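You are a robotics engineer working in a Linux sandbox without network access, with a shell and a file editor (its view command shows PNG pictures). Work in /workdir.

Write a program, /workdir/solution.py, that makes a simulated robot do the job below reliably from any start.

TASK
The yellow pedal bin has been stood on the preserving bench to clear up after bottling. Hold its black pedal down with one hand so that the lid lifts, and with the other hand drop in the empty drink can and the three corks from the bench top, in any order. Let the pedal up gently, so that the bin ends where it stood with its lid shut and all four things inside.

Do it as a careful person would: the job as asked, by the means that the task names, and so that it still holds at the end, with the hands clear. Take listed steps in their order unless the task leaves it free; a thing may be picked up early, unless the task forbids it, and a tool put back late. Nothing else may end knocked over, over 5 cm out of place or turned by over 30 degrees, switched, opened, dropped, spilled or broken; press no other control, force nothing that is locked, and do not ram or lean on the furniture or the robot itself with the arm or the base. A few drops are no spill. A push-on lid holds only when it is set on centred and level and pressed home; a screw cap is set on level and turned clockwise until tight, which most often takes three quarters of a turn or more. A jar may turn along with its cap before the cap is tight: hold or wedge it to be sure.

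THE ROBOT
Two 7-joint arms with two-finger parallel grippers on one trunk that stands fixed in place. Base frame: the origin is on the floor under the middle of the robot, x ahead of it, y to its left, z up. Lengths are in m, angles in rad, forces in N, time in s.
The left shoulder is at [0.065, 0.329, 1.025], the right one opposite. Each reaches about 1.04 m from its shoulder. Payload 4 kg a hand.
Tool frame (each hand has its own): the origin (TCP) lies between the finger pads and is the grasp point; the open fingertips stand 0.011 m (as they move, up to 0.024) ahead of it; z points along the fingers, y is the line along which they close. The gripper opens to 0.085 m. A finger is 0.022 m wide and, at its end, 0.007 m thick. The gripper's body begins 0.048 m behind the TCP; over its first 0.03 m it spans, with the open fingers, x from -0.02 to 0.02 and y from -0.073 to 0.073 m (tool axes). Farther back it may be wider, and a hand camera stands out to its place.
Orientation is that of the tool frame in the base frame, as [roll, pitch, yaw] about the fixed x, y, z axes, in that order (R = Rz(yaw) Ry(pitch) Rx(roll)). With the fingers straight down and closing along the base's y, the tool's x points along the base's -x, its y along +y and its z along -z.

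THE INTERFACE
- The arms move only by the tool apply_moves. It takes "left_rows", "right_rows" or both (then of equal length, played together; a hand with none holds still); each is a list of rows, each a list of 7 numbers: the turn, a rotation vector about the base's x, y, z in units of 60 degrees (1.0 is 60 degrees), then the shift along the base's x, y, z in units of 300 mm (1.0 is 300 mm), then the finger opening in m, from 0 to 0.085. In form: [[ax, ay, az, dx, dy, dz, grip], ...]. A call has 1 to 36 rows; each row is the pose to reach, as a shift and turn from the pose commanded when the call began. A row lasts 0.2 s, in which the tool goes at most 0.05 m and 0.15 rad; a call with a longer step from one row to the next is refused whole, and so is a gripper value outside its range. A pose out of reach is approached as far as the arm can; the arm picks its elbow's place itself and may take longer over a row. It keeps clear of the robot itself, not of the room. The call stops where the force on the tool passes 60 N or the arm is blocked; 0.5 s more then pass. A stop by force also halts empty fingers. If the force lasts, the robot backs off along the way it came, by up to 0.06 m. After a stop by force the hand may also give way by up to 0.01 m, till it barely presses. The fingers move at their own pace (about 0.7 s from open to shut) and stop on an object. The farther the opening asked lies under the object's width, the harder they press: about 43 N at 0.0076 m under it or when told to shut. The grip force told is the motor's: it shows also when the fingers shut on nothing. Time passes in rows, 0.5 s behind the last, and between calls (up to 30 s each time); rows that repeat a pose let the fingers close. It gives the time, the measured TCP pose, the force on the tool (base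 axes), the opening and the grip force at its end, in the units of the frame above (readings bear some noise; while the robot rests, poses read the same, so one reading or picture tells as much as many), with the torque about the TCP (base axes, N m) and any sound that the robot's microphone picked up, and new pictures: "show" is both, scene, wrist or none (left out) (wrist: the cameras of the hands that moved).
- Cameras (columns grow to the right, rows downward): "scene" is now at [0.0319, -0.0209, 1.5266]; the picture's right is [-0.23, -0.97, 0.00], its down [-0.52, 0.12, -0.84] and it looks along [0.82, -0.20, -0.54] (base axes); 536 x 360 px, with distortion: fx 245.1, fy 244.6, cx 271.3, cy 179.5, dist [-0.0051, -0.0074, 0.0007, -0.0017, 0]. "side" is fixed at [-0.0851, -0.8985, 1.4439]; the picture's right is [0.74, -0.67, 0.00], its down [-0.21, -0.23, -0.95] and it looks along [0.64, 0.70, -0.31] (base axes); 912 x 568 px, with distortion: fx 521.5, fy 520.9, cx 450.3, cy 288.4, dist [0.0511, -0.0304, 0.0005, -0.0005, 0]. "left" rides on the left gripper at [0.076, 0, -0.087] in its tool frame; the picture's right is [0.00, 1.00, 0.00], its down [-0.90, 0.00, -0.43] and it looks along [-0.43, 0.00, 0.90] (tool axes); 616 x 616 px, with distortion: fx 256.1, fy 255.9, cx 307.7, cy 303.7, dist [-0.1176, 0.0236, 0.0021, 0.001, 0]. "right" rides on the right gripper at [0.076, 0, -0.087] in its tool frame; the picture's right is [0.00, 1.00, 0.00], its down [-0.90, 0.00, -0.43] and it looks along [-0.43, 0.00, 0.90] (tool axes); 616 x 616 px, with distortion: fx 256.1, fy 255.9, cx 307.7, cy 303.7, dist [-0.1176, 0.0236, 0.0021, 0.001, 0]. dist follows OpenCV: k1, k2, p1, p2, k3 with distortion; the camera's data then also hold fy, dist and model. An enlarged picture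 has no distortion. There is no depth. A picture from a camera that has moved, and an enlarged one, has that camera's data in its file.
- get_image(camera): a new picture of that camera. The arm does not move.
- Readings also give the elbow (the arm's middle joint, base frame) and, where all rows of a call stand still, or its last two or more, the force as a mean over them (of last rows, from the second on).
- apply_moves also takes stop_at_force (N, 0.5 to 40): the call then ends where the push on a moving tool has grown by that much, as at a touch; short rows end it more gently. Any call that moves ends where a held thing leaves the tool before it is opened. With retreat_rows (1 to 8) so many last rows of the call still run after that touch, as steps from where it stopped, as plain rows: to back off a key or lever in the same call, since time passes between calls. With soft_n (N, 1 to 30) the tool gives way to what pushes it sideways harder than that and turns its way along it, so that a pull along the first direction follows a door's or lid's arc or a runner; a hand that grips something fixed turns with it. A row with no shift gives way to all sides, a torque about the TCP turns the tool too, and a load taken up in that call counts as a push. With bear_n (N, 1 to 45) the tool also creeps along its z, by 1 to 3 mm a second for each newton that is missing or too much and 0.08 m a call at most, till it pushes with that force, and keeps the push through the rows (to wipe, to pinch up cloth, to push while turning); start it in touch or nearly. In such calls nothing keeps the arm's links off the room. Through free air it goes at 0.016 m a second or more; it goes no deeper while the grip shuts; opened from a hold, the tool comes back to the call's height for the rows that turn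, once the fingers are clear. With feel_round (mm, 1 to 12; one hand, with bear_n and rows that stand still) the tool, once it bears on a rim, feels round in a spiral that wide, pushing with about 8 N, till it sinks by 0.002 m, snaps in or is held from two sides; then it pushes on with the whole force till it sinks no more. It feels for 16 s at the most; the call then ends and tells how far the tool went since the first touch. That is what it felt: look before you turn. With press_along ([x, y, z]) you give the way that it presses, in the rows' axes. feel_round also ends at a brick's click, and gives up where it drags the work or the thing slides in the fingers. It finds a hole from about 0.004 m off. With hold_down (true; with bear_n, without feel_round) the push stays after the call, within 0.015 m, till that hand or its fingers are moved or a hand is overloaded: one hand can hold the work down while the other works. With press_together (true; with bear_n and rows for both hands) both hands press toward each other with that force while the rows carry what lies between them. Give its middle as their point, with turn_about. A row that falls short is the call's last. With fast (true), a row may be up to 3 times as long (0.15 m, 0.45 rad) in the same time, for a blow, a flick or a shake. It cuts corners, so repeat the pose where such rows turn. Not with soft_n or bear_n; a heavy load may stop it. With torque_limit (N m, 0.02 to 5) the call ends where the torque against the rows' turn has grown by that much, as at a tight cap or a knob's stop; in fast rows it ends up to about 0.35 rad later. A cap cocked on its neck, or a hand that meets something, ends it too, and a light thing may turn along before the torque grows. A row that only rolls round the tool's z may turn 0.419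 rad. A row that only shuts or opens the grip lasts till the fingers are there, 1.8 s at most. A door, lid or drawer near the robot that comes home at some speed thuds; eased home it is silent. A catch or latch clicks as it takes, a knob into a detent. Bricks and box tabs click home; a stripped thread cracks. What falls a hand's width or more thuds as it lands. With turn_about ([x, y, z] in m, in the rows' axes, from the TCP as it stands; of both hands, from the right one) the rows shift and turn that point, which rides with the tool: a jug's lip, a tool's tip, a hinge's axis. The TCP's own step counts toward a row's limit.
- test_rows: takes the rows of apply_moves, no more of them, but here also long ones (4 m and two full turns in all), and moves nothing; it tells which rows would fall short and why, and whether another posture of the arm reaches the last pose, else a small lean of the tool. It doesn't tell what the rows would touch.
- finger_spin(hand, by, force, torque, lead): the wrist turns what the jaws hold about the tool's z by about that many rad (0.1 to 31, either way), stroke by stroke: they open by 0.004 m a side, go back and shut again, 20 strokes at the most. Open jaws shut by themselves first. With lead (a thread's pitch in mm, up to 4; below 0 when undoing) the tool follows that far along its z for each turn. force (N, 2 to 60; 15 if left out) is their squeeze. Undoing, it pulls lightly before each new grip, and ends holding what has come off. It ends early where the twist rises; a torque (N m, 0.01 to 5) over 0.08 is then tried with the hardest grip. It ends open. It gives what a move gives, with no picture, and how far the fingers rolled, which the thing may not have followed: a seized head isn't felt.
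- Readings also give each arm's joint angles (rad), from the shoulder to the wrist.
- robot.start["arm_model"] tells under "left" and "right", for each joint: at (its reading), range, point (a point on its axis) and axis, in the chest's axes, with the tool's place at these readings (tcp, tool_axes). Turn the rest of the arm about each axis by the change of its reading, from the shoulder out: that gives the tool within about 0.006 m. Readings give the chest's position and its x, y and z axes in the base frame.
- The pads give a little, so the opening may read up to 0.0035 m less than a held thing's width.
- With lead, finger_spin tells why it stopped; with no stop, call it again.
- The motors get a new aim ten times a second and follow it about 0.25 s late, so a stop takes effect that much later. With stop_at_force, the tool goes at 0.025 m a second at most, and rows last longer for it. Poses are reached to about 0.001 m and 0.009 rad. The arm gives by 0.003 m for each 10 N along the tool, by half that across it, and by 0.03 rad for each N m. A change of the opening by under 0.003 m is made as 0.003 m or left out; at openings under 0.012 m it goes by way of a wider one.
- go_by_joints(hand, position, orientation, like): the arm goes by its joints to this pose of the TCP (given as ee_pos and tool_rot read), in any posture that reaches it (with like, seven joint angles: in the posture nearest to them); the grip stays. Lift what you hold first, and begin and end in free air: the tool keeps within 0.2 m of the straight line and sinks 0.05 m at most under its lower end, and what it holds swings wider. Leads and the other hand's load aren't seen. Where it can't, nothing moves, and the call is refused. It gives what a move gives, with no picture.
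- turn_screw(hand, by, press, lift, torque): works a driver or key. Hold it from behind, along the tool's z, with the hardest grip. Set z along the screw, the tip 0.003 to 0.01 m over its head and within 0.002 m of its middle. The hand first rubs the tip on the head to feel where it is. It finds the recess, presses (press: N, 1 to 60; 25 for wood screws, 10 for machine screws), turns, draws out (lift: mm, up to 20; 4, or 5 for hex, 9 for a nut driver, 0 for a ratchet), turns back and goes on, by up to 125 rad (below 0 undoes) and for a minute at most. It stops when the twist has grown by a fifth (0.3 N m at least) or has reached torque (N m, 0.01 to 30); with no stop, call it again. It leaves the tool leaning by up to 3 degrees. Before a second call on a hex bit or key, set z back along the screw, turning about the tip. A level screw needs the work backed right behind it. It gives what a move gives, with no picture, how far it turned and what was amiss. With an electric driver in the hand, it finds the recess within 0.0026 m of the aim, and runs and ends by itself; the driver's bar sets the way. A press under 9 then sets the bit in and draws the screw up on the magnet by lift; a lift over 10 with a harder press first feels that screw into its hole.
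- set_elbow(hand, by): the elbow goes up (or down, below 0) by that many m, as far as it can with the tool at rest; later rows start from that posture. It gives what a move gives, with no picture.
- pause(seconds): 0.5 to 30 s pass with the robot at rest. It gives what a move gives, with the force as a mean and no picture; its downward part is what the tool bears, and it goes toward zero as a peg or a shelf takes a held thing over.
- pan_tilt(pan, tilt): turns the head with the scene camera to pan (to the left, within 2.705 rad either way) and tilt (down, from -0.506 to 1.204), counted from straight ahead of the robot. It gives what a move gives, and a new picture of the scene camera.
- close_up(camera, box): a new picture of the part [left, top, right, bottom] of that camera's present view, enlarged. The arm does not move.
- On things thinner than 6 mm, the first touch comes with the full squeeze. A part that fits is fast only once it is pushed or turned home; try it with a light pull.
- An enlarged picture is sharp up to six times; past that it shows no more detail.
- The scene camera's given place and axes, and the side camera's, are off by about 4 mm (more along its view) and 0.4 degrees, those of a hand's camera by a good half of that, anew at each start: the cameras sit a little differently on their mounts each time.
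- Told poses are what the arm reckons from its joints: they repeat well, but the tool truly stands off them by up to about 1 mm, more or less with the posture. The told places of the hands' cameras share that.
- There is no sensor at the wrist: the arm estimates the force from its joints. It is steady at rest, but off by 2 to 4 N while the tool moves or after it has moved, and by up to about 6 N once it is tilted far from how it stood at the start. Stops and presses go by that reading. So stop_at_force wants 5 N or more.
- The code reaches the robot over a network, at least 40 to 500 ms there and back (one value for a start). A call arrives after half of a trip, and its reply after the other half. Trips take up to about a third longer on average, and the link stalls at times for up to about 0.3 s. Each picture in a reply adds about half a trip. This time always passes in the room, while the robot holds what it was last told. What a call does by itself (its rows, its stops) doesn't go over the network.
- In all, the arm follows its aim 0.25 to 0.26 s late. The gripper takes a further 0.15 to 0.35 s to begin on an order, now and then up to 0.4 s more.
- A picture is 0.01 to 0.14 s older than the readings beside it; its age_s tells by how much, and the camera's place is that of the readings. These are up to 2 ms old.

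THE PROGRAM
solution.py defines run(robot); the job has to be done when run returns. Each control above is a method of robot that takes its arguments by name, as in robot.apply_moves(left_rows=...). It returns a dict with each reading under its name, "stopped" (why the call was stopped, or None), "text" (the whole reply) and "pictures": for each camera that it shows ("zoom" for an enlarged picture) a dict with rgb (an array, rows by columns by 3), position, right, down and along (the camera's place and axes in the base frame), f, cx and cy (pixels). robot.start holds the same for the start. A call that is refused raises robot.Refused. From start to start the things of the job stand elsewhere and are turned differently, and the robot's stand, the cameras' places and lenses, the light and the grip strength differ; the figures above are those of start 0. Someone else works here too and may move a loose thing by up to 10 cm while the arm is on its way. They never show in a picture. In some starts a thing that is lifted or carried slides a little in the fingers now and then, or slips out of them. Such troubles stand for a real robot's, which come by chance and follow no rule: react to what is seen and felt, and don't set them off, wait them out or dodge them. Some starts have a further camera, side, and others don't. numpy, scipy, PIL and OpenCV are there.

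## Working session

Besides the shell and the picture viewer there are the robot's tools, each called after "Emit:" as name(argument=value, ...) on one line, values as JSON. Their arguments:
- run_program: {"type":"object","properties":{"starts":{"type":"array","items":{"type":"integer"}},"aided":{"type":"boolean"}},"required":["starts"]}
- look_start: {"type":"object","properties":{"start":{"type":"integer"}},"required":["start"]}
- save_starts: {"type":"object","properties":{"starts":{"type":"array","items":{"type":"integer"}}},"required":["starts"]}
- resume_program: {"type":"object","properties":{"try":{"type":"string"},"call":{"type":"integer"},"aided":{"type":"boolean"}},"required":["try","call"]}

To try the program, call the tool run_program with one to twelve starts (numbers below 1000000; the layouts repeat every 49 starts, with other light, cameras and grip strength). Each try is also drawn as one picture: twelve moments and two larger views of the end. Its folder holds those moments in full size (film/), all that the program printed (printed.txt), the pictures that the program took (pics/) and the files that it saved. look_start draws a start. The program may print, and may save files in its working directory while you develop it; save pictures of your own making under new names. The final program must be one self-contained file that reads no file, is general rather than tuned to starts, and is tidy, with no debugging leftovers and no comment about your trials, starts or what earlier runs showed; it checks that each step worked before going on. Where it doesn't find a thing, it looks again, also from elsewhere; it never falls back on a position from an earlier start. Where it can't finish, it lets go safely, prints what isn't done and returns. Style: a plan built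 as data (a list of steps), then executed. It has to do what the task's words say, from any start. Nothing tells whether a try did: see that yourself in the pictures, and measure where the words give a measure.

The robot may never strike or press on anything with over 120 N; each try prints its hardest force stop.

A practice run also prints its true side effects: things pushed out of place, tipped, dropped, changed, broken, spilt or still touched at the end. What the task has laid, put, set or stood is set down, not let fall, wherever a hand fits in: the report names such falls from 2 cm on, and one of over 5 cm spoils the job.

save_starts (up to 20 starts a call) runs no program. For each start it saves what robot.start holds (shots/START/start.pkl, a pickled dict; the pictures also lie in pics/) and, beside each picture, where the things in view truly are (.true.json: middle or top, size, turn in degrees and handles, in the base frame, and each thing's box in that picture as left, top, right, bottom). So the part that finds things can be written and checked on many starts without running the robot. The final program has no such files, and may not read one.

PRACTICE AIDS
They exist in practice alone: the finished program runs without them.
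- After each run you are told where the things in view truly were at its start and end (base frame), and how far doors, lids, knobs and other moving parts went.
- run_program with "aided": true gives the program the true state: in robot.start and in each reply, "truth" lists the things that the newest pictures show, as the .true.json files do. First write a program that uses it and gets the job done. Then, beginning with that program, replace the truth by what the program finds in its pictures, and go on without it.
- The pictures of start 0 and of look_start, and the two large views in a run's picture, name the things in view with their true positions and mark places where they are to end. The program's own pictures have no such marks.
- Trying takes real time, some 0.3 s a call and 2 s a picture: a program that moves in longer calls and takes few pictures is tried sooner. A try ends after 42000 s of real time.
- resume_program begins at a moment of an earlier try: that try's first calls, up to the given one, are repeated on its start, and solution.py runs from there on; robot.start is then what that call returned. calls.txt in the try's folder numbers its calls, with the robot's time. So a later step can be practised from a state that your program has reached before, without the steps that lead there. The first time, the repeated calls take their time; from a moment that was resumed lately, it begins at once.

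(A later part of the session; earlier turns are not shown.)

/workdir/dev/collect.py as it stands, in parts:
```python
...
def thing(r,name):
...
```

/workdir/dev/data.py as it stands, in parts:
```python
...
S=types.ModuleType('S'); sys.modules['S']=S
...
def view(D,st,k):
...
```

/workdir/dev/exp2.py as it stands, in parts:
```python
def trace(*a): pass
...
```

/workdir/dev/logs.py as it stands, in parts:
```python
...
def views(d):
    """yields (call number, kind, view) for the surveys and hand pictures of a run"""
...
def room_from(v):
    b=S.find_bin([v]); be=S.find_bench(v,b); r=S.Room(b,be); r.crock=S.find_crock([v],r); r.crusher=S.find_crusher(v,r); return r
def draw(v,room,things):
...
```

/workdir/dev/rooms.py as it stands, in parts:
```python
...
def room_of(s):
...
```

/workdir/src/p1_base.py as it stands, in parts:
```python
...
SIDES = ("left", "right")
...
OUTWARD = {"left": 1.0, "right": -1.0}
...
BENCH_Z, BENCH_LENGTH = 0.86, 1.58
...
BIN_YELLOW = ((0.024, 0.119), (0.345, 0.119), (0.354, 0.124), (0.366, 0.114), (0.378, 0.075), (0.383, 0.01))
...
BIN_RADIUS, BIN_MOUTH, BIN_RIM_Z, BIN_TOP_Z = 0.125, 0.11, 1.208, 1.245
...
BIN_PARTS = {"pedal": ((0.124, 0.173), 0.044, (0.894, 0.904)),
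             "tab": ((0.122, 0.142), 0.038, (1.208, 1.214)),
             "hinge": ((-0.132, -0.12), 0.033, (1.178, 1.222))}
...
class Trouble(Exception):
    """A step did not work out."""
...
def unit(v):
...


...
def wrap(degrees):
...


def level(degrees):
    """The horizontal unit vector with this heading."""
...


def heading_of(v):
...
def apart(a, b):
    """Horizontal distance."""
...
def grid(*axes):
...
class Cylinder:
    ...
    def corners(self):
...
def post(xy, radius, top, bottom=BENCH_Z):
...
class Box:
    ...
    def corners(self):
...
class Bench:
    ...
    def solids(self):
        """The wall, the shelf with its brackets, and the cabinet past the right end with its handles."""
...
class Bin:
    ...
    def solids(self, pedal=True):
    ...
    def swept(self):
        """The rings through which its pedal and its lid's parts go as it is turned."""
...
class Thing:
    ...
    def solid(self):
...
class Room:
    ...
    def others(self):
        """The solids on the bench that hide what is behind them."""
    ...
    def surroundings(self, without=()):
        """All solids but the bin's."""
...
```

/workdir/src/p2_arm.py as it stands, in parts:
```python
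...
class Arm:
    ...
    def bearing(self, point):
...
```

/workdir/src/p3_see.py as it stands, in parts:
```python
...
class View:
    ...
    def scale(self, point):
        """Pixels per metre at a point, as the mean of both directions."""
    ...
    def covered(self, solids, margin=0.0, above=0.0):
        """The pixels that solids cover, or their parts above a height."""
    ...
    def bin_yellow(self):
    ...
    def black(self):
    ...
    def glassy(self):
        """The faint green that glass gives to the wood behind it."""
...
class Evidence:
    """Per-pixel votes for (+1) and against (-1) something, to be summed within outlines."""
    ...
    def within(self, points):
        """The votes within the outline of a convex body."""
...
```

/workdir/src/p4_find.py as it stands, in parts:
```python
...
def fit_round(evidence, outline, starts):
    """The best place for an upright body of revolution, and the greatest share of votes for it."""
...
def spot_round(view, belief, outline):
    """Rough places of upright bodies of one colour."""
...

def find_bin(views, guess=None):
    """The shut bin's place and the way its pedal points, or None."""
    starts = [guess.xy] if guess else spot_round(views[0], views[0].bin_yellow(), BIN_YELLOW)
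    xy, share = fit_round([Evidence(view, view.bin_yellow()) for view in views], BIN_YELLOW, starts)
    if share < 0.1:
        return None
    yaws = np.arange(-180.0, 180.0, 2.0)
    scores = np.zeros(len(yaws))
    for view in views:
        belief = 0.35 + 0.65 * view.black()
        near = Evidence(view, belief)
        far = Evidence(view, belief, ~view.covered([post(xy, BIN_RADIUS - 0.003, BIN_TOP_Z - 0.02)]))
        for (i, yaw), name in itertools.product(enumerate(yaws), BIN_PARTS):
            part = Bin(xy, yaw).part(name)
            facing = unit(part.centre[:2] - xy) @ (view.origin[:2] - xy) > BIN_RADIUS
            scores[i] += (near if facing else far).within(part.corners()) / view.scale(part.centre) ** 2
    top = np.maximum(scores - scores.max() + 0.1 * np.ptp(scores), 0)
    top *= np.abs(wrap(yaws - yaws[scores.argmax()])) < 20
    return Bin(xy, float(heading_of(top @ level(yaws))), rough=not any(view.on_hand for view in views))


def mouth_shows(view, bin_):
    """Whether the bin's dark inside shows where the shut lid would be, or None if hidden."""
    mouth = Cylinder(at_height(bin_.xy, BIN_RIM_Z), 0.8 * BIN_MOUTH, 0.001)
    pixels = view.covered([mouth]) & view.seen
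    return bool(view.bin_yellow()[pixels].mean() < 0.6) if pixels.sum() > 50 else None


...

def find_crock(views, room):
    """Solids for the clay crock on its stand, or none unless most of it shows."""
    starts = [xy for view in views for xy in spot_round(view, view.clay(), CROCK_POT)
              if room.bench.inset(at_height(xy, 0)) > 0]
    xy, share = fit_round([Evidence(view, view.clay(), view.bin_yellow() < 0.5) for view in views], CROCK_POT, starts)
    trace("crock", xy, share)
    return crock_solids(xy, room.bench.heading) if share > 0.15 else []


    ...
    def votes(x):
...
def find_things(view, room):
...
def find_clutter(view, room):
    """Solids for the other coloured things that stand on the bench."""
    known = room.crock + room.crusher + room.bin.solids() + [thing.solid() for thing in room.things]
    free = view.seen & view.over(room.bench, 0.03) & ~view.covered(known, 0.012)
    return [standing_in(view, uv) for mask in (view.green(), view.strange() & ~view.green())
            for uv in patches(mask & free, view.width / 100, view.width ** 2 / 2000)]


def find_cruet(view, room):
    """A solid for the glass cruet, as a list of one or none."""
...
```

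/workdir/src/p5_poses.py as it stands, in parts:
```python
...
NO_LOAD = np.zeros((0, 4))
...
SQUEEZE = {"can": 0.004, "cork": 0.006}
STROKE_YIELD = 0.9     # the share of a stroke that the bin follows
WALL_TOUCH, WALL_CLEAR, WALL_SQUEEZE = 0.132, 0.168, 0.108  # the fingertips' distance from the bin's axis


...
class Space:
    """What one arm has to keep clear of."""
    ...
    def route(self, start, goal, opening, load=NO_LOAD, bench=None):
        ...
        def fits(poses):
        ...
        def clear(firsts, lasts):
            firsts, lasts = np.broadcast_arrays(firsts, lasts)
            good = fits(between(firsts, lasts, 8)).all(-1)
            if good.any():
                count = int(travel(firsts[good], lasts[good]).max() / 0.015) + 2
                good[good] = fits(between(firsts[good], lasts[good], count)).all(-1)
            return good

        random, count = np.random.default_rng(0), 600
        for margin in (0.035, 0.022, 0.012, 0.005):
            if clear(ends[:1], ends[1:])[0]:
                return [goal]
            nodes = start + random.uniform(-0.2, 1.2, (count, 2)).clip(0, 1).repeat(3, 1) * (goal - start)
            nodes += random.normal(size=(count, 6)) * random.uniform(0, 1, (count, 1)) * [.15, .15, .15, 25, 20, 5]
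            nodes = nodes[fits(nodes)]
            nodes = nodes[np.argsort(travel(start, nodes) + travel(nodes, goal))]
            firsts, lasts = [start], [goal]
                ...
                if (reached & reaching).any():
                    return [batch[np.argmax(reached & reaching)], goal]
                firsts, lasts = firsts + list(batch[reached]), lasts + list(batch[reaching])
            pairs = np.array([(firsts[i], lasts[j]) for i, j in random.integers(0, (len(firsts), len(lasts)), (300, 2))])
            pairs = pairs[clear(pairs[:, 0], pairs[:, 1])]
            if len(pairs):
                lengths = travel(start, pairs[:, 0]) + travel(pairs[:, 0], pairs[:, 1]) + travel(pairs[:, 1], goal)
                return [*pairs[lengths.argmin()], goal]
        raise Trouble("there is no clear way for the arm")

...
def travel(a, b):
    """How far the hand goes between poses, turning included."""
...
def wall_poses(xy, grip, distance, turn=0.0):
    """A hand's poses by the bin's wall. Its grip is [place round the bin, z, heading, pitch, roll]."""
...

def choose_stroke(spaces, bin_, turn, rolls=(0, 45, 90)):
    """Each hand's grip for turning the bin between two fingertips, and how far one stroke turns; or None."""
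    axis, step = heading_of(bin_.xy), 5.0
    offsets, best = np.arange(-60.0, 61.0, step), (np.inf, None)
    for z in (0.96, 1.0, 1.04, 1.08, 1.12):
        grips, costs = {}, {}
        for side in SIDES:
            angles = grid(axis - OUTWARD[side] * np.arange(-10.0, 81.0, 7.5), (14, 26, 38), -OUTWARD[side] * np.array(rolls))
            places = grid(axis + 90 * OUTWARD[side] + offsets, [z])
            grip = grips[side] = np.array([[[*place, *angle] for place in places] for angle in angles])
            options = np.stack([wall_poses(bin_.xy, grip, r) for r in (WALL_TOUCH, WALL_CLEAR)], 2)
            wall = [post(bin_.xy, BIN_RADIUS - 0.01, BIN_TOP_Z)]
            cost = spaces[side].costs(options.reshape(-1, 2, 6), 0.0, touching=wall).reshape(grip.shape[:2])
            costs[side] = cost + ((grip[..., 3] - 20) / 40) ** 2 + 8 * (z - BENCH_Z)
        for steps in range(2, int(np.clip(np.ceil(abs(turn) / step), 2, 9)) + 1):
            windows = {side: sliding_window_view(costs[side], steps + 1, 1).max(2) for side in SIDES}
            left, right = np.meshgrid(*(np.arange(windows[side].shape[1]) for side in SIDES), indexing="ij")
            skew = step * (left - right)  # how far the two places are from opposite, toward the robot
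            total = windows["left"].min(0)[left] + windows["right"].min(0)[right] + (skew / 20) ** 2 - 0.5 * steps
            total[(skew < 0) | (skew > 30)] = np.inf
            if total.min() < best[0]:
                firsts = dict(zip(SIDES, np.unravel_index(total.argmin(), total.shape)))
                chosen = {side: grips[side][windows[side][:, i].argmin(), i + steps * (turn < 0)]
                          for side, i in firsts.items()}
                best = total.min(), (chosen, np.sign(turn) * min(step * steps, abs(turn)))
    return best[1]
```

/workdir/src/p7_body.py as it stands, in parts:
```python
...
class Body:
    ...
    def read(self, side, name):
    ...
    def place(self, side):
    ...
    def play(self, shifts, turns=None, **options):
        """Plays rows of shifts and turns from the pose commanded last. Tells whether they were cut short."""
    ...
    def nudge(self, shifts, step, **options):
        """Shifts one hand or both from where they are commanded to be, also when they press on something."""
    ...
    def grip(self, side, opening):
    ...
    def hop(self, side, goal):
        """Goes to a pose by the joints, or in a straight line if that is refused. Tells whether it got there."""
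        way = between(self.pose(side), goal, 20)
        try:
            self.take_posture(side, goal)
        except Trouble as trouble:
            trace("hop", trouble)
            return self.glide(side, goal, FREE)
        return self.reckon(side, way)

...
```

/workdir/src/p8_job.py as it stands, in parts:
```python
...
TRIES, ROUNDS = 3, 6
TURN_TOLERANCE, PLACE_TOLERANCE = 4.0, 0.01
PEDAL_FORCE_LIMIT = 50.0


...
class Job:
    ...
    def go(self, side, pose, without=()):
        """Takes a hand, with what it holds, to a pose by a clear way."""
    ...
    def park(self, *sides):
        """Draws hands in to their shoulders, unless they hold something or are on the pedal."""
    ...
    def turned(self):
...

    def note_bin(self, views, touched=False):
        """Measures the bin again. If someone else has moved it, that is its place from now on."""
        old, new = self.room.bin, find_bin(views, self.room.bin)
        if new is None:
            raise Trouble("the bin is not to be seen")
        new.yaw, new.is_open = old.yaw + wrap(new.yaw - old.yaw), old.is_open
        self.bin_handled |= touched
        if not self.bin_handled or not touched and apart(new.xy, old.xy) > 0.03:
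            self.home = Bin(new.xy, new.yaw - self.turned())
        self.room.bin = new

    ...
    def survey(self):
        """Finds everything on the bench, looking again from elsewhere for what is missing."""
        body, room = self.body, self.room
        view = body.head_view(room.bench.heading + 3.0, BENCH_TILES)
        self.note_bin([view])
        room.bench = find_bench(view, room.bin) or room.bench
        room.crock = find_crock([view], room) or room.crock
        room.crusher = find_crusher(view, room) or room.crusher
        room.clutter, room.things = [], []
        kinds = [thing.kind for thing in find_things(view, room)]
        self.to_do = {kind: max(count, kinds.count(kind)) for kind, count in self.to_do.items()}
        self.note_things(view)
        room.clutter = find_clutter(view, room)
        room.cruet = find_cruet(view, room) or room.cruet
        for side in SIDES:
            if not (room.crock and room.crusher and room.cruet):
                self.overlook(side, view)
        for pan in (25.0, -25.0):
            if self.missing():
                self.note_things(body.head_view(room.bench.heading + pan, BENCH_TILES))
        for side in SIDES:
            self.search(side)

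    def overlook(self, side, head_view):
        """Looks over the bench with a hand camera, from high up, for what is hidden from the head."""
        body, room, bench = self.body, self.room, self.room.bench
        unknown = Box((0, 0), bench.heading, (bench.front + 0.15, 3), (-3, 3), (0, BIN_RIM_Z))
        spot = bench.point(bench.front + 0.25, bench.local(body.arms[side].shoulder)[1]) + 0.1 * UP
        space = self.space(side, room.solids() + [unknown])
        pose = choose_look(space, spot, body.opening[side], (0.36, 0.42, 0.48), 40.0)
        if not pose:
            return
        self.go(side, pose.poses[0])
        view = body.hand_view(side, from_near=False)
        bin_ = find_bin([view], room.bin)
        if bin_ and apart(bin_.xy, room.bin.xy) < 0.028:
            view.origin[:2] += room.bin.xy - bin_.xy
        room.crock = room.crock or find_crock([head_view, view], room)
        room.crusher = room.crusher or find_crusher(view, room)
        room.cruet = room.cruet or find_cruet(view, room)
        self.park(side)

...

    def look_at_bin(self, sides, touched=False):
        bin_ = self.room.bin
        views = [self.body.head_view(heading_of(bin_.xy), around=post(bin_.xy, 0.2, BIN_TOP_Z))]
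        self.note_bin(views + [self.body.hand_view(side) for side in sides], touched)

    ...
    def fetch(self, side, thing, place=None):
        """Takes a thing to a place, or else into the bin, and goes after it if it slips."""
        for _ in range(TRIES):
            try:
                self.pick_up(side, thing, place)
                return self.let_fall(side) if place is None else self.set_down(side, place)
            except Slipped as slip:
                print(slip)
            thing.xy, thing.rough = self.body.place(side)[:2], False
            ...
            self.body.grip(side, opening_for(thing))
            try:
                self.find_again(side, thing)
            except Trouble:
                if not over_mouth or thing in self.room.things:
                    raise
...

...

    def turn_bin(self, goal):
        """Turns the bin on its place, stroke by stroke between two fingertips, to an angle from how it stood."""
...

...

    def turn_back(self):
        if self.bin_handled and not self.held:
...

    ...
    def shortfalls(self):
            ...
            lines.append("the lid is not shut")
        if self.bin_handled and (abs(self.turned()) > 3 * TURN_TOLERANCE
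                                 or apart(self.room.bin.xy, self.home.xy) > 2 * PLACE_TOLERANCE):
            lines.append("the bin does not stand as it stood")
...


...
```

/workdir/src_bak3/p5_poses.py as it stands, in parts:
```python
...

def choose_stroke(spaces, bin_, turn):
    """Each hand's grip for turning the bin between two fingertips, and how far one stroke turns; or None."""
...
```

```bash
cd /workdir && python3 - <<'E'
def sub(p,a,b):
    s=open(p).read(); assert s.count(a)==1,(p,a,s.count(a)); open(p,'w').write(s.replace(a,b))
f='src/p4_find.py'
s=open(f).read()
a=s.index('def find_bin('); b=s.index('def mouth_shows')
s=s[:a]+'''def find_bin(views, guess=None, yaws=np.arange(-180.0, 180.0, 2.0)):
    """The shut bin's place and the way its pedal points, out of these ways; or None."""
    starts = [guess.xy] if guess else spot_round(views[0], views[0].bin_yellow(), BIN_YELLOW)
    evidence = [Evidence(view, view.bin_yellow()) for view in views]
    own, share = fit_round(evidence[:1], BIN_YELLOW, starts)
    if share < 0.1:
        return None
    xy = fit_round(evidence, BIN_YELLOW, [own])[0]
    scores = sum(parts_shown(view, xy if view.on_hand else own, yaws) for view in views)
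    top = np.maximum(scores - scores.max() + 0.1 * np.ptp(scores), 0) + 1e-12
    top *= np.abs(wrap(yaws - yaws[scores.argmax()])) < 20
    return Bin(xy, float(heading_of(top @ level(yaws))), rough=not any(view.on_hand for view in views))


def parts_shown(view, xy, yaws):
    """For each way that the bin's pedal may point, the area over which a view bears its black parts out."""
    belief = (0.35 + 0.65 * view.black()) * (1 - view.bin_yellow())
    near = Evidence(view, belief)
    far = Evidence(view, belief, ~view.covered([post(xy, BIN_RADIUS - 0.003, BIN_TOP_Z - 0.02)]))
    areas = np.zeros(len(yaws))
    for (i, yaw), name in itertools.product(enumerate(yaws), BIN_PARTS):
        part = Bin(xy, yaw).part(name)
        facing = unit(part.centre[:2] - xy) @ (view.origin[:2] - xy) > BIN_RADIUS
        areas[i] += (near if facing else far).within(part.corners()) / view.scale(part.centre) ** 2
    return areas


'''+s[b:]
open(f,'w').write(s)
sub(f,'''def find_crock(views, room):
    """Solids for the clay crock on its stand, or none unless most of it shows."""''','''def find_crock(views, room, least):
    """Solids for the clay crock on its stand, if it gets at least this share of the votes."""''')
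sub(f,'if share > 0.15 else []','if share > least else []')
sub(f,'''    known = room.crock + room.crusher + room.bin.solids() + [thing.solid() for thing in room.things]
''','''    known = room.others() + [thing.solid() for thing in room.things]
''')

f='src/p5_poses.py'
sub(f,'''STROKE_YIELD = 0.9     # the share of a stroke that the bin follows
WALL_TOUCH, WALL_CLEAR, WALL_SQUEEZE = 0.132, 0.168, 0.108  # the fingertips' distance from the bin's axis
''','''WALL_TOUCH, WALL_CLEAR = 0.13, 0.168  # the fingertips' distance from the bin's axis
''')
sub(f,'def choose_stroke(spaces, bin_, turn, rolls=(0, 45, 90)):','def choose_stroke(spaces, bin_, turn):')
sub(f,'''            angles = grid(axis - OUTWARD[side] * np.arange(-10.0, 81.0, 7.5), (14, 26, 38), -OUTWARD[side] * np.array(rolls))
''','''            angles = grid(axis - OUTWARD[side] * np.arange(-10.0, 81.0, 7.5), (14, 26, 38), (-90 * OUTWARD[side], 0))
''')
sub(f,'''costs[side] = cost + ((grip[..., 3] - 20) / 40) ** 2 + 8 * (z - BENCH_Z)''','''costs[side] = cost + ((grip[..., 3] - 20) / 40) ** 2 + 0.3 * (grip[..., 4] == 0) + 8 * (z - BENCH_Z)''')
sub(f,'''            skew = step * (left - right)  # how far the two places are from opposite, toward the robot
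            total = windows["left"].min(0)[left] + windows["right"].min(0)[right] + (skew / 20) ** 2 - 0.5 * steps
            total[(skew < 0) | (skew > 30)] = np.inf
''','''            skew = step * np.abs(left - right)  # unless the two places are nearly opposite, the bin slips out
            total = windows["left"].min(0)[left] + windows["right"].min(0)[right] + (skew / 6) ** 2 - 0.5 * steps
            total[skew > 15] = np.inf
''')
s=open(f).read()
a=s.index('        random, count = np.random.default_rng(0), 600'); b=s.index('        raise Trouble("there is no clear way')
s=s[:a]+'''        def grown(ways, nodes):
            """The ways by which nodes are reached, straight from where the ways begin or from their nearest end."""
            tips = np.array([way[-1] for way in ways])
            parents, good = np.zeros(len(nodes), int), clear(tips[0], nodes)
            if len(ways) > 1:
                parents[~good] = 1 + travel(tips[1:, None], nodes[~good]).argmin(0)
                good[~good] = clear(tips[parents[~good]], nodes[~good])
            return {i: ways[parents[i]] + [nodes[i]] for i in np.nonzero(good)[0]}

        random = np.random.default_rng(0)
        for margin, count in ((0.035, 600), (0.022, 600), (0.012, 1000), (0.005, 3000)):
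            if clear(ends[:1], ends[1:])[0]:
                return [goal]
            nodes = start + random.uniform(-0.2, 1.2, (count, 2)).clip(0, 1).repeat(3, 1) * (goal - start)
            nodes += random.normal(size=(count, 6)) * random.uniform(0, 1, (count, 1)) * [.2, .2, .15, 25, 20, 10]
            nodes = nodes[fits(nodes)]
            nodes = nodes[np.argsort(travel(start, nodes) + travel(nodes, goal))]
            outward, inward = [[start]], [[goal]]
            for batch in np.array_split(nodes, len(nodes) // 30 + 1):
                firsts, lasts = grown(outward, batch), grown(inward, batch)
                ways = [firsts[i][1:] + lasts[i][-2::-1] for i in firsts if i in lasts]
                if ways:
                    return min(ways, key=len)
                outward, inward = outward + list(firsts.values()), inward + list(lasts.values())
'''+s[b:]
open(f,'w').write(s)

f='src/p7_body.py'
sub(f,'''        except Trouble as trouble:
            trace("hop", trouble)
''','''        except Trouble:
''')

f='src/p8_job.py'
sub(f,'''TURN_TOLERANCE, PLACE_TOLERANCE = 4.0, 0.01
''','''TURN_TOLERANCE, PLACE_TOLERANCE = 4.0, 0.01
WALL_SQUEEZE, STROKE_LAG = 0.026, 2.0  # what the arms give across a stroke in m, and along it in degrees
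''')
sub(f,'''    def note_bin(self, views, touched=False):
        """Measures the bin again. If someone else has moved it, that is its place from now on."""
        old, new = self.room.bin, find_bin(views, self.room.bin)
        if new is None:
            raise Trouble("the bin is not to be seen")
        new.yaw, new.is_open = old.yaw + wrap(new.yaw - old.yaw), old.is_open
        self.bin_handled |= touched
        if not self.bin_handled or not touched and apart(new.xy, old.xy) > 0.03:
''','''    def note_bin(self, views, doubt, sweep=0.0):
        """Measures the bin again, maybe after a stroke. If someone else has moved it, that is its place from now on."""
        old = self.room.bin
        new = find_bin(views, old, old.yaw + np.arange(min(sweep, 0) - doubt, max(sweep, 0) + doubt, 2.0))
        if new is None:
            raise Trouble("the bin is not to be seen")
        new.yaw, new.is_open = old.yaw + wrap(new.yaw - old.yaw), old.is_open
        if not self.bin_handled or not sweep and apart(new.xy, old.xy) > 0.03:
''')
sub(f,'''        self.note_bin([view])
''','''        self.note_bin([view], 180.0)
''')
sub(f,'''        room.crock = find_crock([view], room) or room.crock
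''','''        room.crock = room.crock or find_crock([view], room, 0.3)
''')
sub(f,'''        room.clutter = find_clutter(view, room)
        room.cruet = find_cruet(view, room) or room.cruet
        for side in SIDES:
            if not (room.crock and room.crusher and room.cruet):
                self.overlook(side, view)
''','''        room.clutter = find_clutter(view, room)
        room.cruet = find_cruet(view, room) or room.cruet
        for side in SIDES:
            if not (room.crock and room.crusher and room.cruet):
                self.overlook(side, view)
        room.crock = room.crock or find_crock([view], room, 0.05)
''')
sub(f,'find_crock([head_view, view], room)','find_crock([head_view, view], room, 0.05)')
sub(f,'''        room.cruet = room.cruet or find_cruet(view, room)
        self.park(side)''','''        room.clutter += find_clutter(view, room)
        room.cruet = room.cruet or find_cruet(view, room)
        self.park(side)''')
sub(f,'''    def look_at_bin(self, sides, touched=False):''','''    def look_at_bin(self, sides, sweep=0.0):''')
sub(f,'''for side in sides], touched)''','''for side in sides], 16.0, sweep)''')
s=open(f).read()
a=s.index('    def turn_bin('); b=s.index('    def turn_back(')
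s=s[:a]+'''    def bin_error(self, goal):
        """How many tolerances the bin is off its place or off an angle from how it stood."""
        return max(abs(goal - self.turned()) / TURN_TOLERANCE, apart(self.room.bin.xy, self.home.xy) / PLACE_TOLERANCE)

    def turn_bin(self, goal):
        """Turns the bin on its place, stroke by stroke between two fingertips, for as long as that gains something."""
        body, room = self.body, self.room
        errors = [np.inf] * TRIES + [self.bin_error(goal)]
        while 1 < errors[-1] and min(errors[-TRIES:]) < min(errors[:-TRIES]) - 0.3:
            to_go, thought = goal - self.turned(), room.bin.xy
            spaces = {side: Space(body.arms[side], room.surroundings() + room.bin.swept(), NO_LOAD) for side in SIDES}
            stroke = choose_stroke(spaces, room.bin, to_go + np.copysign(STROKE_LAG, to_go))
            if not stroke:
                break
            grips, sweep = stroke
            for side in SIDES:
                body.grip(side, 0.0)
                self.go(side, wall_poses(room.bin.xy, grips[side], WALL_CLEAR))
            if room.bin.rough:
                self.look_at_bin(SIDES)
            if apart(room.bin.xy, thought) < 0.02:
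                self.stroke(grips, sweep)
                self.look_at_bin(SIDES, sweep)
            errors.append(self.bin_error(goal))
            trace("stroke", round(sweep), [g.round(2).tolist() for g in grips.values()], "turned", round(self.turned(), 1), "off", room.bin.xy - self.home.xy)
        self.park()
        if errors[-1] > 2.5:
            raise Trouble("the bin could not be turned")

    def stroke(self, grips, sweep):
        """Takes the bin between the fingertips, carries them round it and toward its place, and lets go."""
        body, xy = self.body, self.room.bin.xy
        homeward = np.clip(1.2 * (self.home.xy - xy), -0.025, 0.025)

        def tips(distance, share):
            return np.array([wall_poses(xy + share * homeward, grips[side], distance, share * sweep)[:3]
                             for side in SIDES])

        def move_tips(places, step):
            body.nudge({side: place - body.place(side) for side, place in zip(SIDES, places)}, step)

        # The squeeze goes across each arm, the way in which it is soft.
        squeeze = {side: WALL_SQUEEZE * level(body.arms[side].bearing(xy) - 90 * OUTWARD[side]) for side in SIDES}
        arc = [tips(WALL_TOUCH, share) - tips(WALL_TOUCH, 0) for share in np.linspace(0, 1, int(abs(sweep) / 2.5) + 4)]
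        self.bin_handled = True
        move_tips(tips(WALL_TOUCH, 0), 0.006)
        body.nudge(squeeze, 0.004)
        trace("squeeze", [body.read(side, "wrist_force") for side in SIDES])
        body.play(dict(zip(SIDES, np.stack(arc[1:], 1))))
        trace("arc", [body.read(side, "wrist_force") for side in SIDES])
        body.nudge({side: -shift for side, shift in squeeze.items()}, 0.006)
        move_tips(tips(WALL_CLEAR, 1), 0.008)

'''+s[b:]
open(f,'w').write(s)
sub(f,'''        if self.bin_handled and (abs(self.turned()) > 3 * TURN_TOLERANCE
                                 or apart(self.room.bin.xy, self.home.xy) > 2 * PLACE_TOLERANCE):''','''        if self.bin_handled and self.bin_error(0.0) > 2.5:''')
E
cat > dev/t_st2.py <<'E'
from rooms import *
for s in eval(sys.argv[1]):
    room,arms,parks=room_of(s); t0=time.time()
    sp={h:S.Space(arms[h],room.surroundings()+room.bin.swept(),S.NO_LOAD) for h in S.SIDES}
    st=S.choose_stroke(sp,room.bin,60.)
    print(s,st and (int(st[1]),'skew',round(180-(st[0]['left'][0]-st[0]['right'][0]))*-1,[st[0][h].round(2).tolist() for h in S.SIDES]),round(time.time()-t0,1),flush=True)
E
sed -i 's/r.crock=S.find_crock(\[v\],r)/r.crock=S.find_crock([v],r,.05)/' dev/logs.py
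cd dev && python3 t_st2.py "[1,3,4,6,9,27,33,34,36,42,43,45,47]"
```

```text
1 (45, 'skew', 0, [[82.41, 1.0, -27.59, 26.0, -90.0], [-97.59, 1.0, 94.91, 26.0, 0.0]]) 0.5
3 (45, 'skew', 0, [[52.04, 0.96, -42.96, 26.0, -90.0], [-127.96, 0.96, 34.54, 26.0, 0.0]]) 0.7
4 (30, 'skew', 0, [[100.22, 1.04, -9.78, 38.0, -90.0], [-79.78, 1.04, 45.22, 14.0, 90.0]]) 0.7
6 (45, 'skew', 0, [[83.52, 0.96, -58.98, 26.0, 0.0], [-96.48, 0.96, 71.02, 26.0, 90.0]]) 0.8
9 (45, 'skew', 0, [[82.73, 0.96, -24.77, 26.0, -90.0], [-97.27, 0.96, 45.23, 26.0, 90.0]]) 0.7
27 (45, 'skew', 0, [[80.07, 0.96, -34.93, 14.0, 0.0], [-99.93, 0.96, 42.57, 26.0, 90.0]]) 0.7
33 (25, 'skew', 0, [[68.0, 1.0, -39.5, 14.0, -90.0], [-112.0, 1.0, 15.5, 14.0, 90.0]]) 0.5
34 (45, 'skew', 0, [[47.89, 1.0, -49.61, 14.0, -90.0], [-132.11, 1.0, 27.89, 14.0, 90.0]]) 0.7
36 (25, 'skew', 0, [[68.75, 1.0, -31.25, 14.0, -90.0], [-111.25, 1.0, 8.75, 14.0, 90.0]]) 0.5
42 (35, 'skew', 0, [[60.13, 0.96, -32.37, 26.0, -90.0], [-119.87, 0.96, 37.63, 26.0, 0.0]]) 0.6
43 (20, 'skew', 0, [[66.62, 1.0, -35.88, 14.0, -90.0], [-113.38, 1.0, 19.12, 14.0, 90.0]]) 0.5
45 (45, 'skew', 0, [[59.27, 0.96, -65.73, 26.0, -90.0], [-120.73, 0.96, 71.77, 26.0, 90.0]]) 0.8
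47 (30, 'skew', 0, [[53.7, 1.0, -41.3, 14.0, -90.0], [-126.3, 1.0, 21.2, 14.0, 90.0]]) 0.6
```

```bash
cd /workdir/dev && cat > t_over.py <<'E'
from logs import *
S.trace=print
tiles=[]
for d in sys.argv[1:]:
    V=list(views(d)); sv=[f for n,k,f in V if k=='survey'][0](); room=room_from(sv)
    room.things=S.find_things(sv,room); room.clutter=S.find_clutter(sv,room); print(d,'head cruet'); S.find_cruet(sv,room)
    for h in S.SIDES:
        v=[f for n,k,f in V if k==h][0](); v.on_hand=False
        b=S.find_bin([v],room.bin); print(h,'bin',b and b.xy-room.bin.xy)
        room.crock=room.crock or S.find_crock([sv,v],room,.05)
        room.clutter+=S.find_clutter(v,room); room.cruet=S.find_cruet(v,room)
        o=draw(v,room,room.things); o[~v.seen]//=2
        tiles+=[cv2.resize(o,(400,400)),cv2.resize(np.uint8(np.dstack([v.glassy()*255]*3)),(400,400))]
    print([(c.centre.round(2).tolist(),round(c.radius,3),round(c.half*2,2)) for c in room.clutter])
cv2.imwrite('../view/b.png',np.vstack([np.hstack(tiles[i:i+4]) for i in range(0,len(tiles),4)])[...,::-1])
E
python3 t_over.py 019_start1 019_start22 019_start4 019_start33
```

```text
crock None 0.0
019_start1 head cruet
cruet [0.509 0.561] 0.05773824899275374
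left bin [-0.003 -0.011]
crock [0.357 0.896] 0.27353100677165476
cruet [-0.129  0.841] 0.6554176042559537
right bin [-0.001 -0.003]
cruet [0.466 0.194] 0.607485546629034
[([-0.07, 0.82, 0.9], np.float64(0.026), np.float64(0.08)), ([-0.22, 0.98, 0.88], np.float64(0.025), np.float64(0.04)), ([-0.03, 1.22, 0.92], np.float64(0.071), np.float64(0.11)), ([-0.02, 0.82, 0.9], np.float64(0.033), np.float64(0.08)), ([0.01, 1.07, 0.91], np.float64(0.063), np.float64(0.1))]
crock None 0.0
019_start22 head cruet
cruet [0.28 0.56] 0.38257437284715945
left bin [ 0.009 -0.001]
crock [0.395 0.936] 0.3530906599139639
cruet [0.286 0.568] 0.3447113691339099
right bin [0.011 0.015]
cruet [0.278 0.572] 0.4849547227471247
[([-0.18, 1.01, 0.89], np.float64(0.043), np.float64(0.07)), ([-0.0, 0.85, 0.9], np.float64(0.049), np.float64(0.08)), ([0.05, 1.12, 0.92], np.float64(0.074), np.float64(0.12))]
crock [0.889 0.438] 0.425834864600314
019_start4 head cruet
cruet [0.55  0.385] 0.6232072702408302
left bin [0.006 0.001]
cruet [0.628 0.674] 0.23157906712657794
right bin [-0.004  0.004]
cruet [ 0.564 -0.403] -0.2514047031103516
[([0.56, 0.68, 0.9], np.float64(0.054), np.float64(0.09)), ([0.76, 0.83, 0.92], np.float64(0.077), np.float64(0.12)), ([0.55, 0.9, 0.88], np.float64(0.03), np.float64(0.05))]
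crock [0.93 0.34] 0.2878994382249282
019_start33 head cruet
cruet [0.596 0.128] 0.8672464690939284
left bin [ 0.004 -0.012]
cruet [0.6   0.124] 0.7598197656983539
right bin [ 0.015 -0.009]
cruet [0.602 0.12 ] 0.7150147893491556
[([0.6, 0.57, 0.9], np.float64(0.053), np.float64(0.09)), ([0.58, 0.8, 0.88], np.float64(0.028), np.float64(0.05)), ([0.8, 0.73, 0.92], np.float64(0.078), np.float64(0.12)), ([0.63, 0.79, 0.88], np.float64(0.008), np.float64(0.05))]
```

View /workdir/view/b.png

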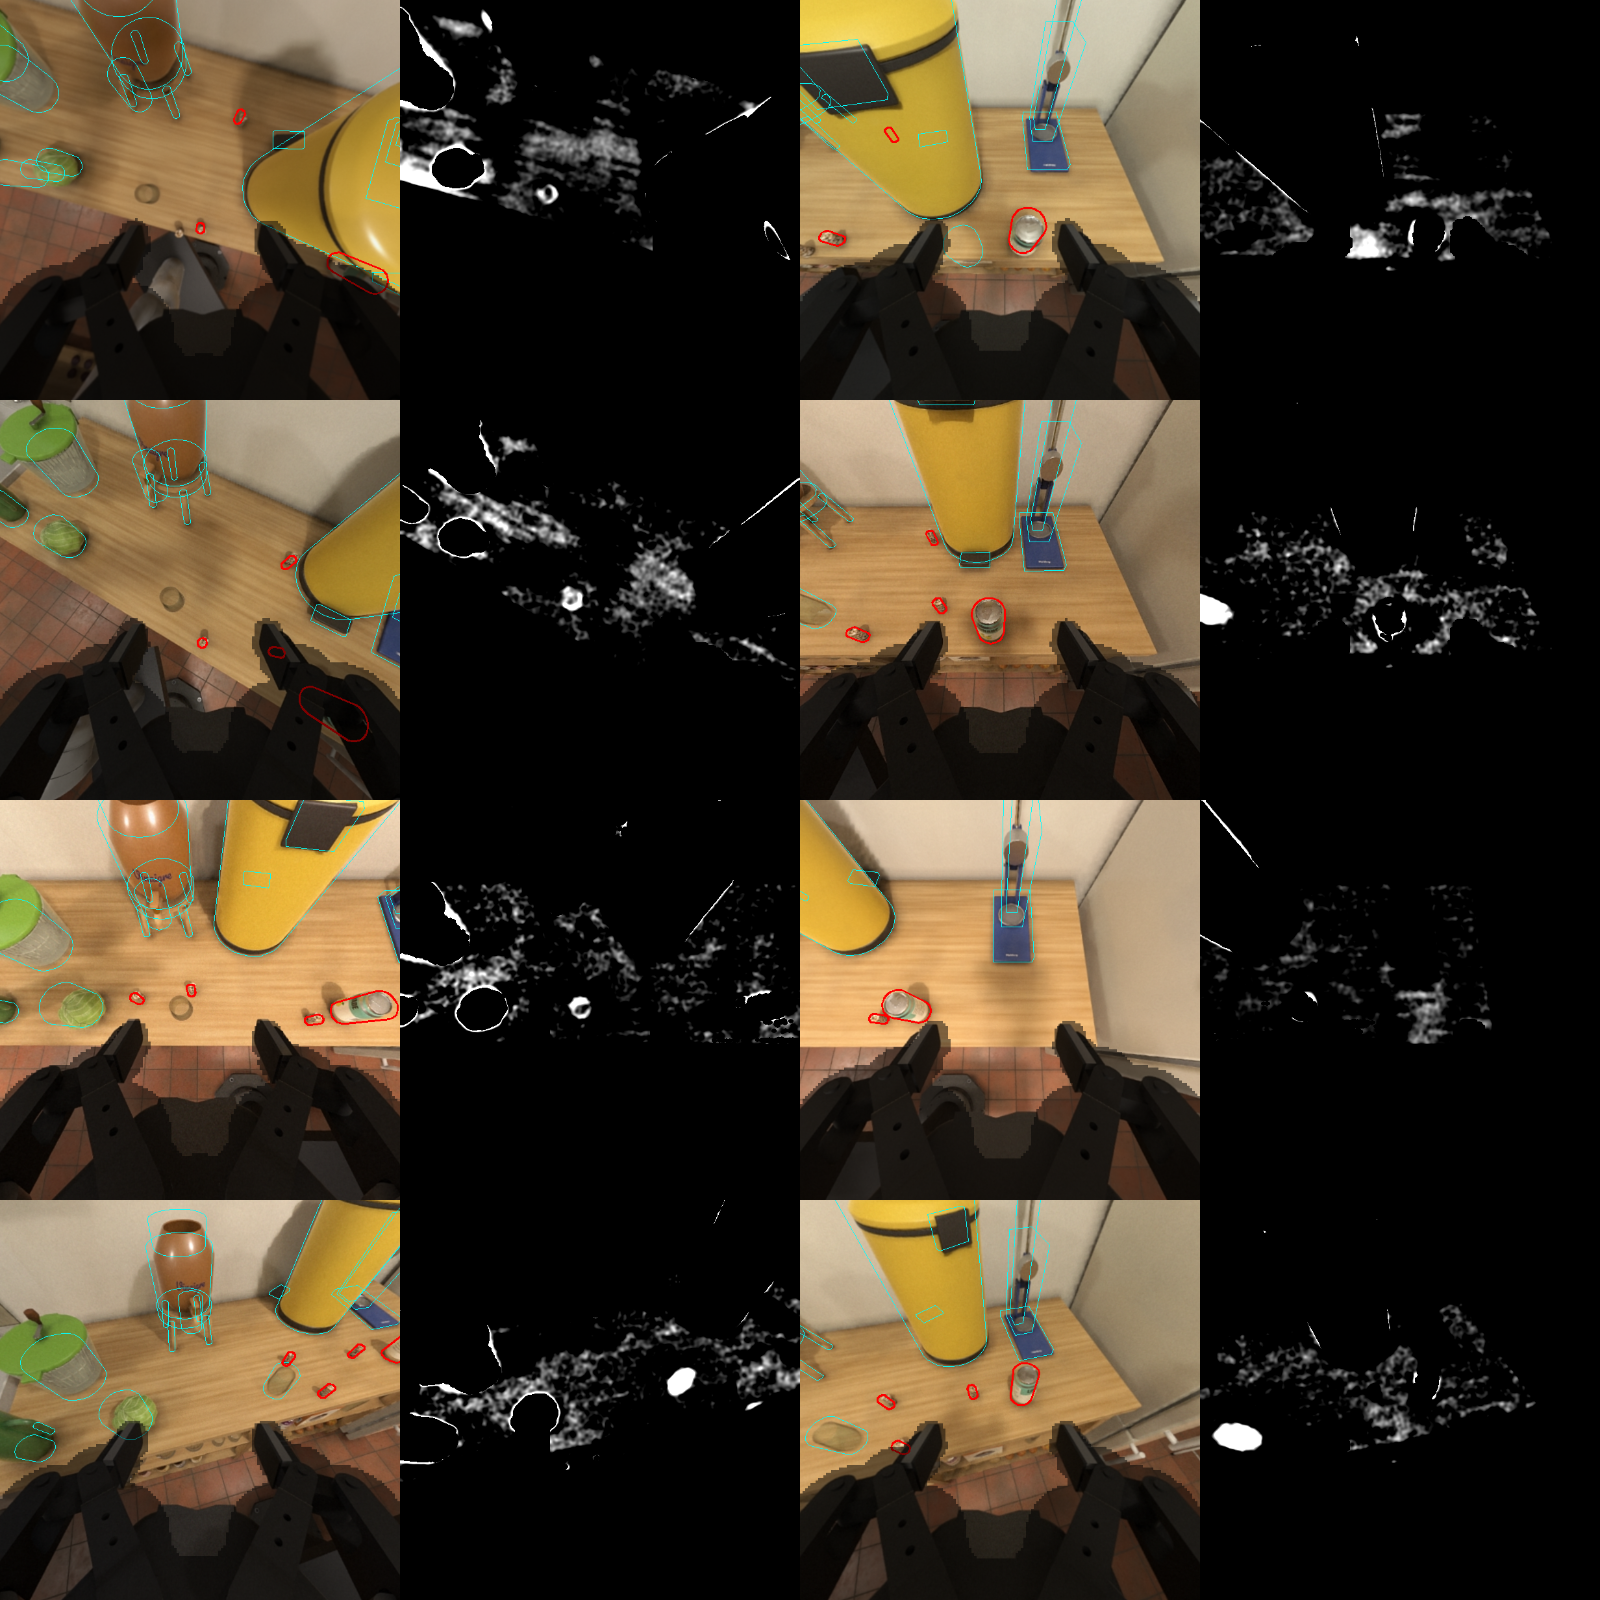

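```bash
cd /workdir/dev && cat mkviews.py t_cru3.py | head -70; ls -la views.pkl
```

```text
# caches head surveys and hand views with the room, for vision tests
from logs import *
import os
out=[]
def cru(s):
    c=[t['centre'] for t in truth(s) if t['name']=='vinegar cruet']; return np.array(c[0][:2]) if c else None
for s,D,st in sets():
    v=head(D,st); room=room_from(v); room.things=S.find_things(v,room); room.clutter=S.find_clutter(v,room)
    out.append((s,'set','head',S.mosaic(D['over'][0],[D[k][0] for k in D if k[0]=='t' and k[1].isdigit()]),balls(st,D['over'][2]),room,cru(s)))
    for k in ('bleft','bright','gleft','gright'):
        if k in D: out.append((s,k,'hand',D[k][0],balls(st,D[k][2],k[1:]),room,cru(s)))
for d in sorted(os.listdir('/workdir/runs')):
    if d[:3] in sys.argv[1:] and os.path.exists(f'/workdir/runs/{d}/log.pkl'):
        s=int(d.split('start')[1]); start,log=calls(d); b=B(start); room=None; nh=0; ns=0
        for i,(n,k,o) in enumerate(log):
            if isinstance(o,str): continue
            b.state.update(o)
            if n=='pan_tilt':
                z=[]
                for n2,k2,o2 in log[i+1:]:
                    if n2!='close_up': break
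                    z.append(o2['pictures']['zoom'])
                if len(z)==6 and ns<1:
                    p=S.mosaic(o['pictures']['scene'],z); v=S.View(p,b.all_balls()); ns+=1
                    room=room_from(v); room.things=S.find_things(v,room); room.clutter=S.find_clutter(v,room)
                    out.append((s,f'{d}:{i+1}','head',p,b.all_balls(),room,cru(s%49)))
            if n=='get_image' and room and nh<8:
                p=o['pictures'][k['camera']]; bl=b.all_balls(); c=cru(s%49)
                if c is not None and S.apart(c,np.array(p['position']))<.33 and p['along'][2]<-.8:
                    bes=np.linalg.norm(bl[:,:3]-p['position'],axis=1)<bl[:,3]+.03; nh+=1
                    out.append((s,f'{d}:{i+1}','hand',p,bl[~bes],room,c))
pickle.dump(out,open('/workdir/dev/views.pkl','wb')); print(len(out))
from data import *
from S import *
from rooms import room_of
rows=[]
for s,name,kind,p,bl,room,c in pickle.load(open('views.pkl','rb')):
    if kind!='head': continue
    v=View(p,bl); tr=room_of(s)[0]
    f=find_cruet(v,room)
    def err(t): 
        e=min((t.xy-u.xy for u in tr.things if u.kind==t.kind),key=np.linalg.norm); return e*1000
    near=lambda xy:min((t for t in room.things if np.linalg.norm(err(t))<40),key=lambda t:apart(t.xy,xy))
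    line=f'{s} '
    if f and c is not None:
        e=(f[0].centre[:2]-c)*1000; t=near(c); line+=f'cruet {e.round()} thing {err(t).round()} {t.kind} d={apart(t.xy,c):.2f}'; rows.append([*e,*(e-err(t))])
    else: line+=f'cruet {f}'
    k=[x for x in room.fixtures if isinstance(x,Cylinder)]
    if k:
        e=(k[0].centre-tr.fixtures[0].centre)[:2]*1000; t=near(k[0].centre); line+=f' | crock {e.round()} thing {err(t).round()} d={apart(t.xy,k[0].centre):.2f}'
    print(line,'| bin',((room.bin.xy-tr.bin.xy)*1000).round())
print(np.mean(rows,0),np.std(rows,0))
-rw-r--r-- 1 agent agent 251294604 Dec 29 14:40 views.pkl
```

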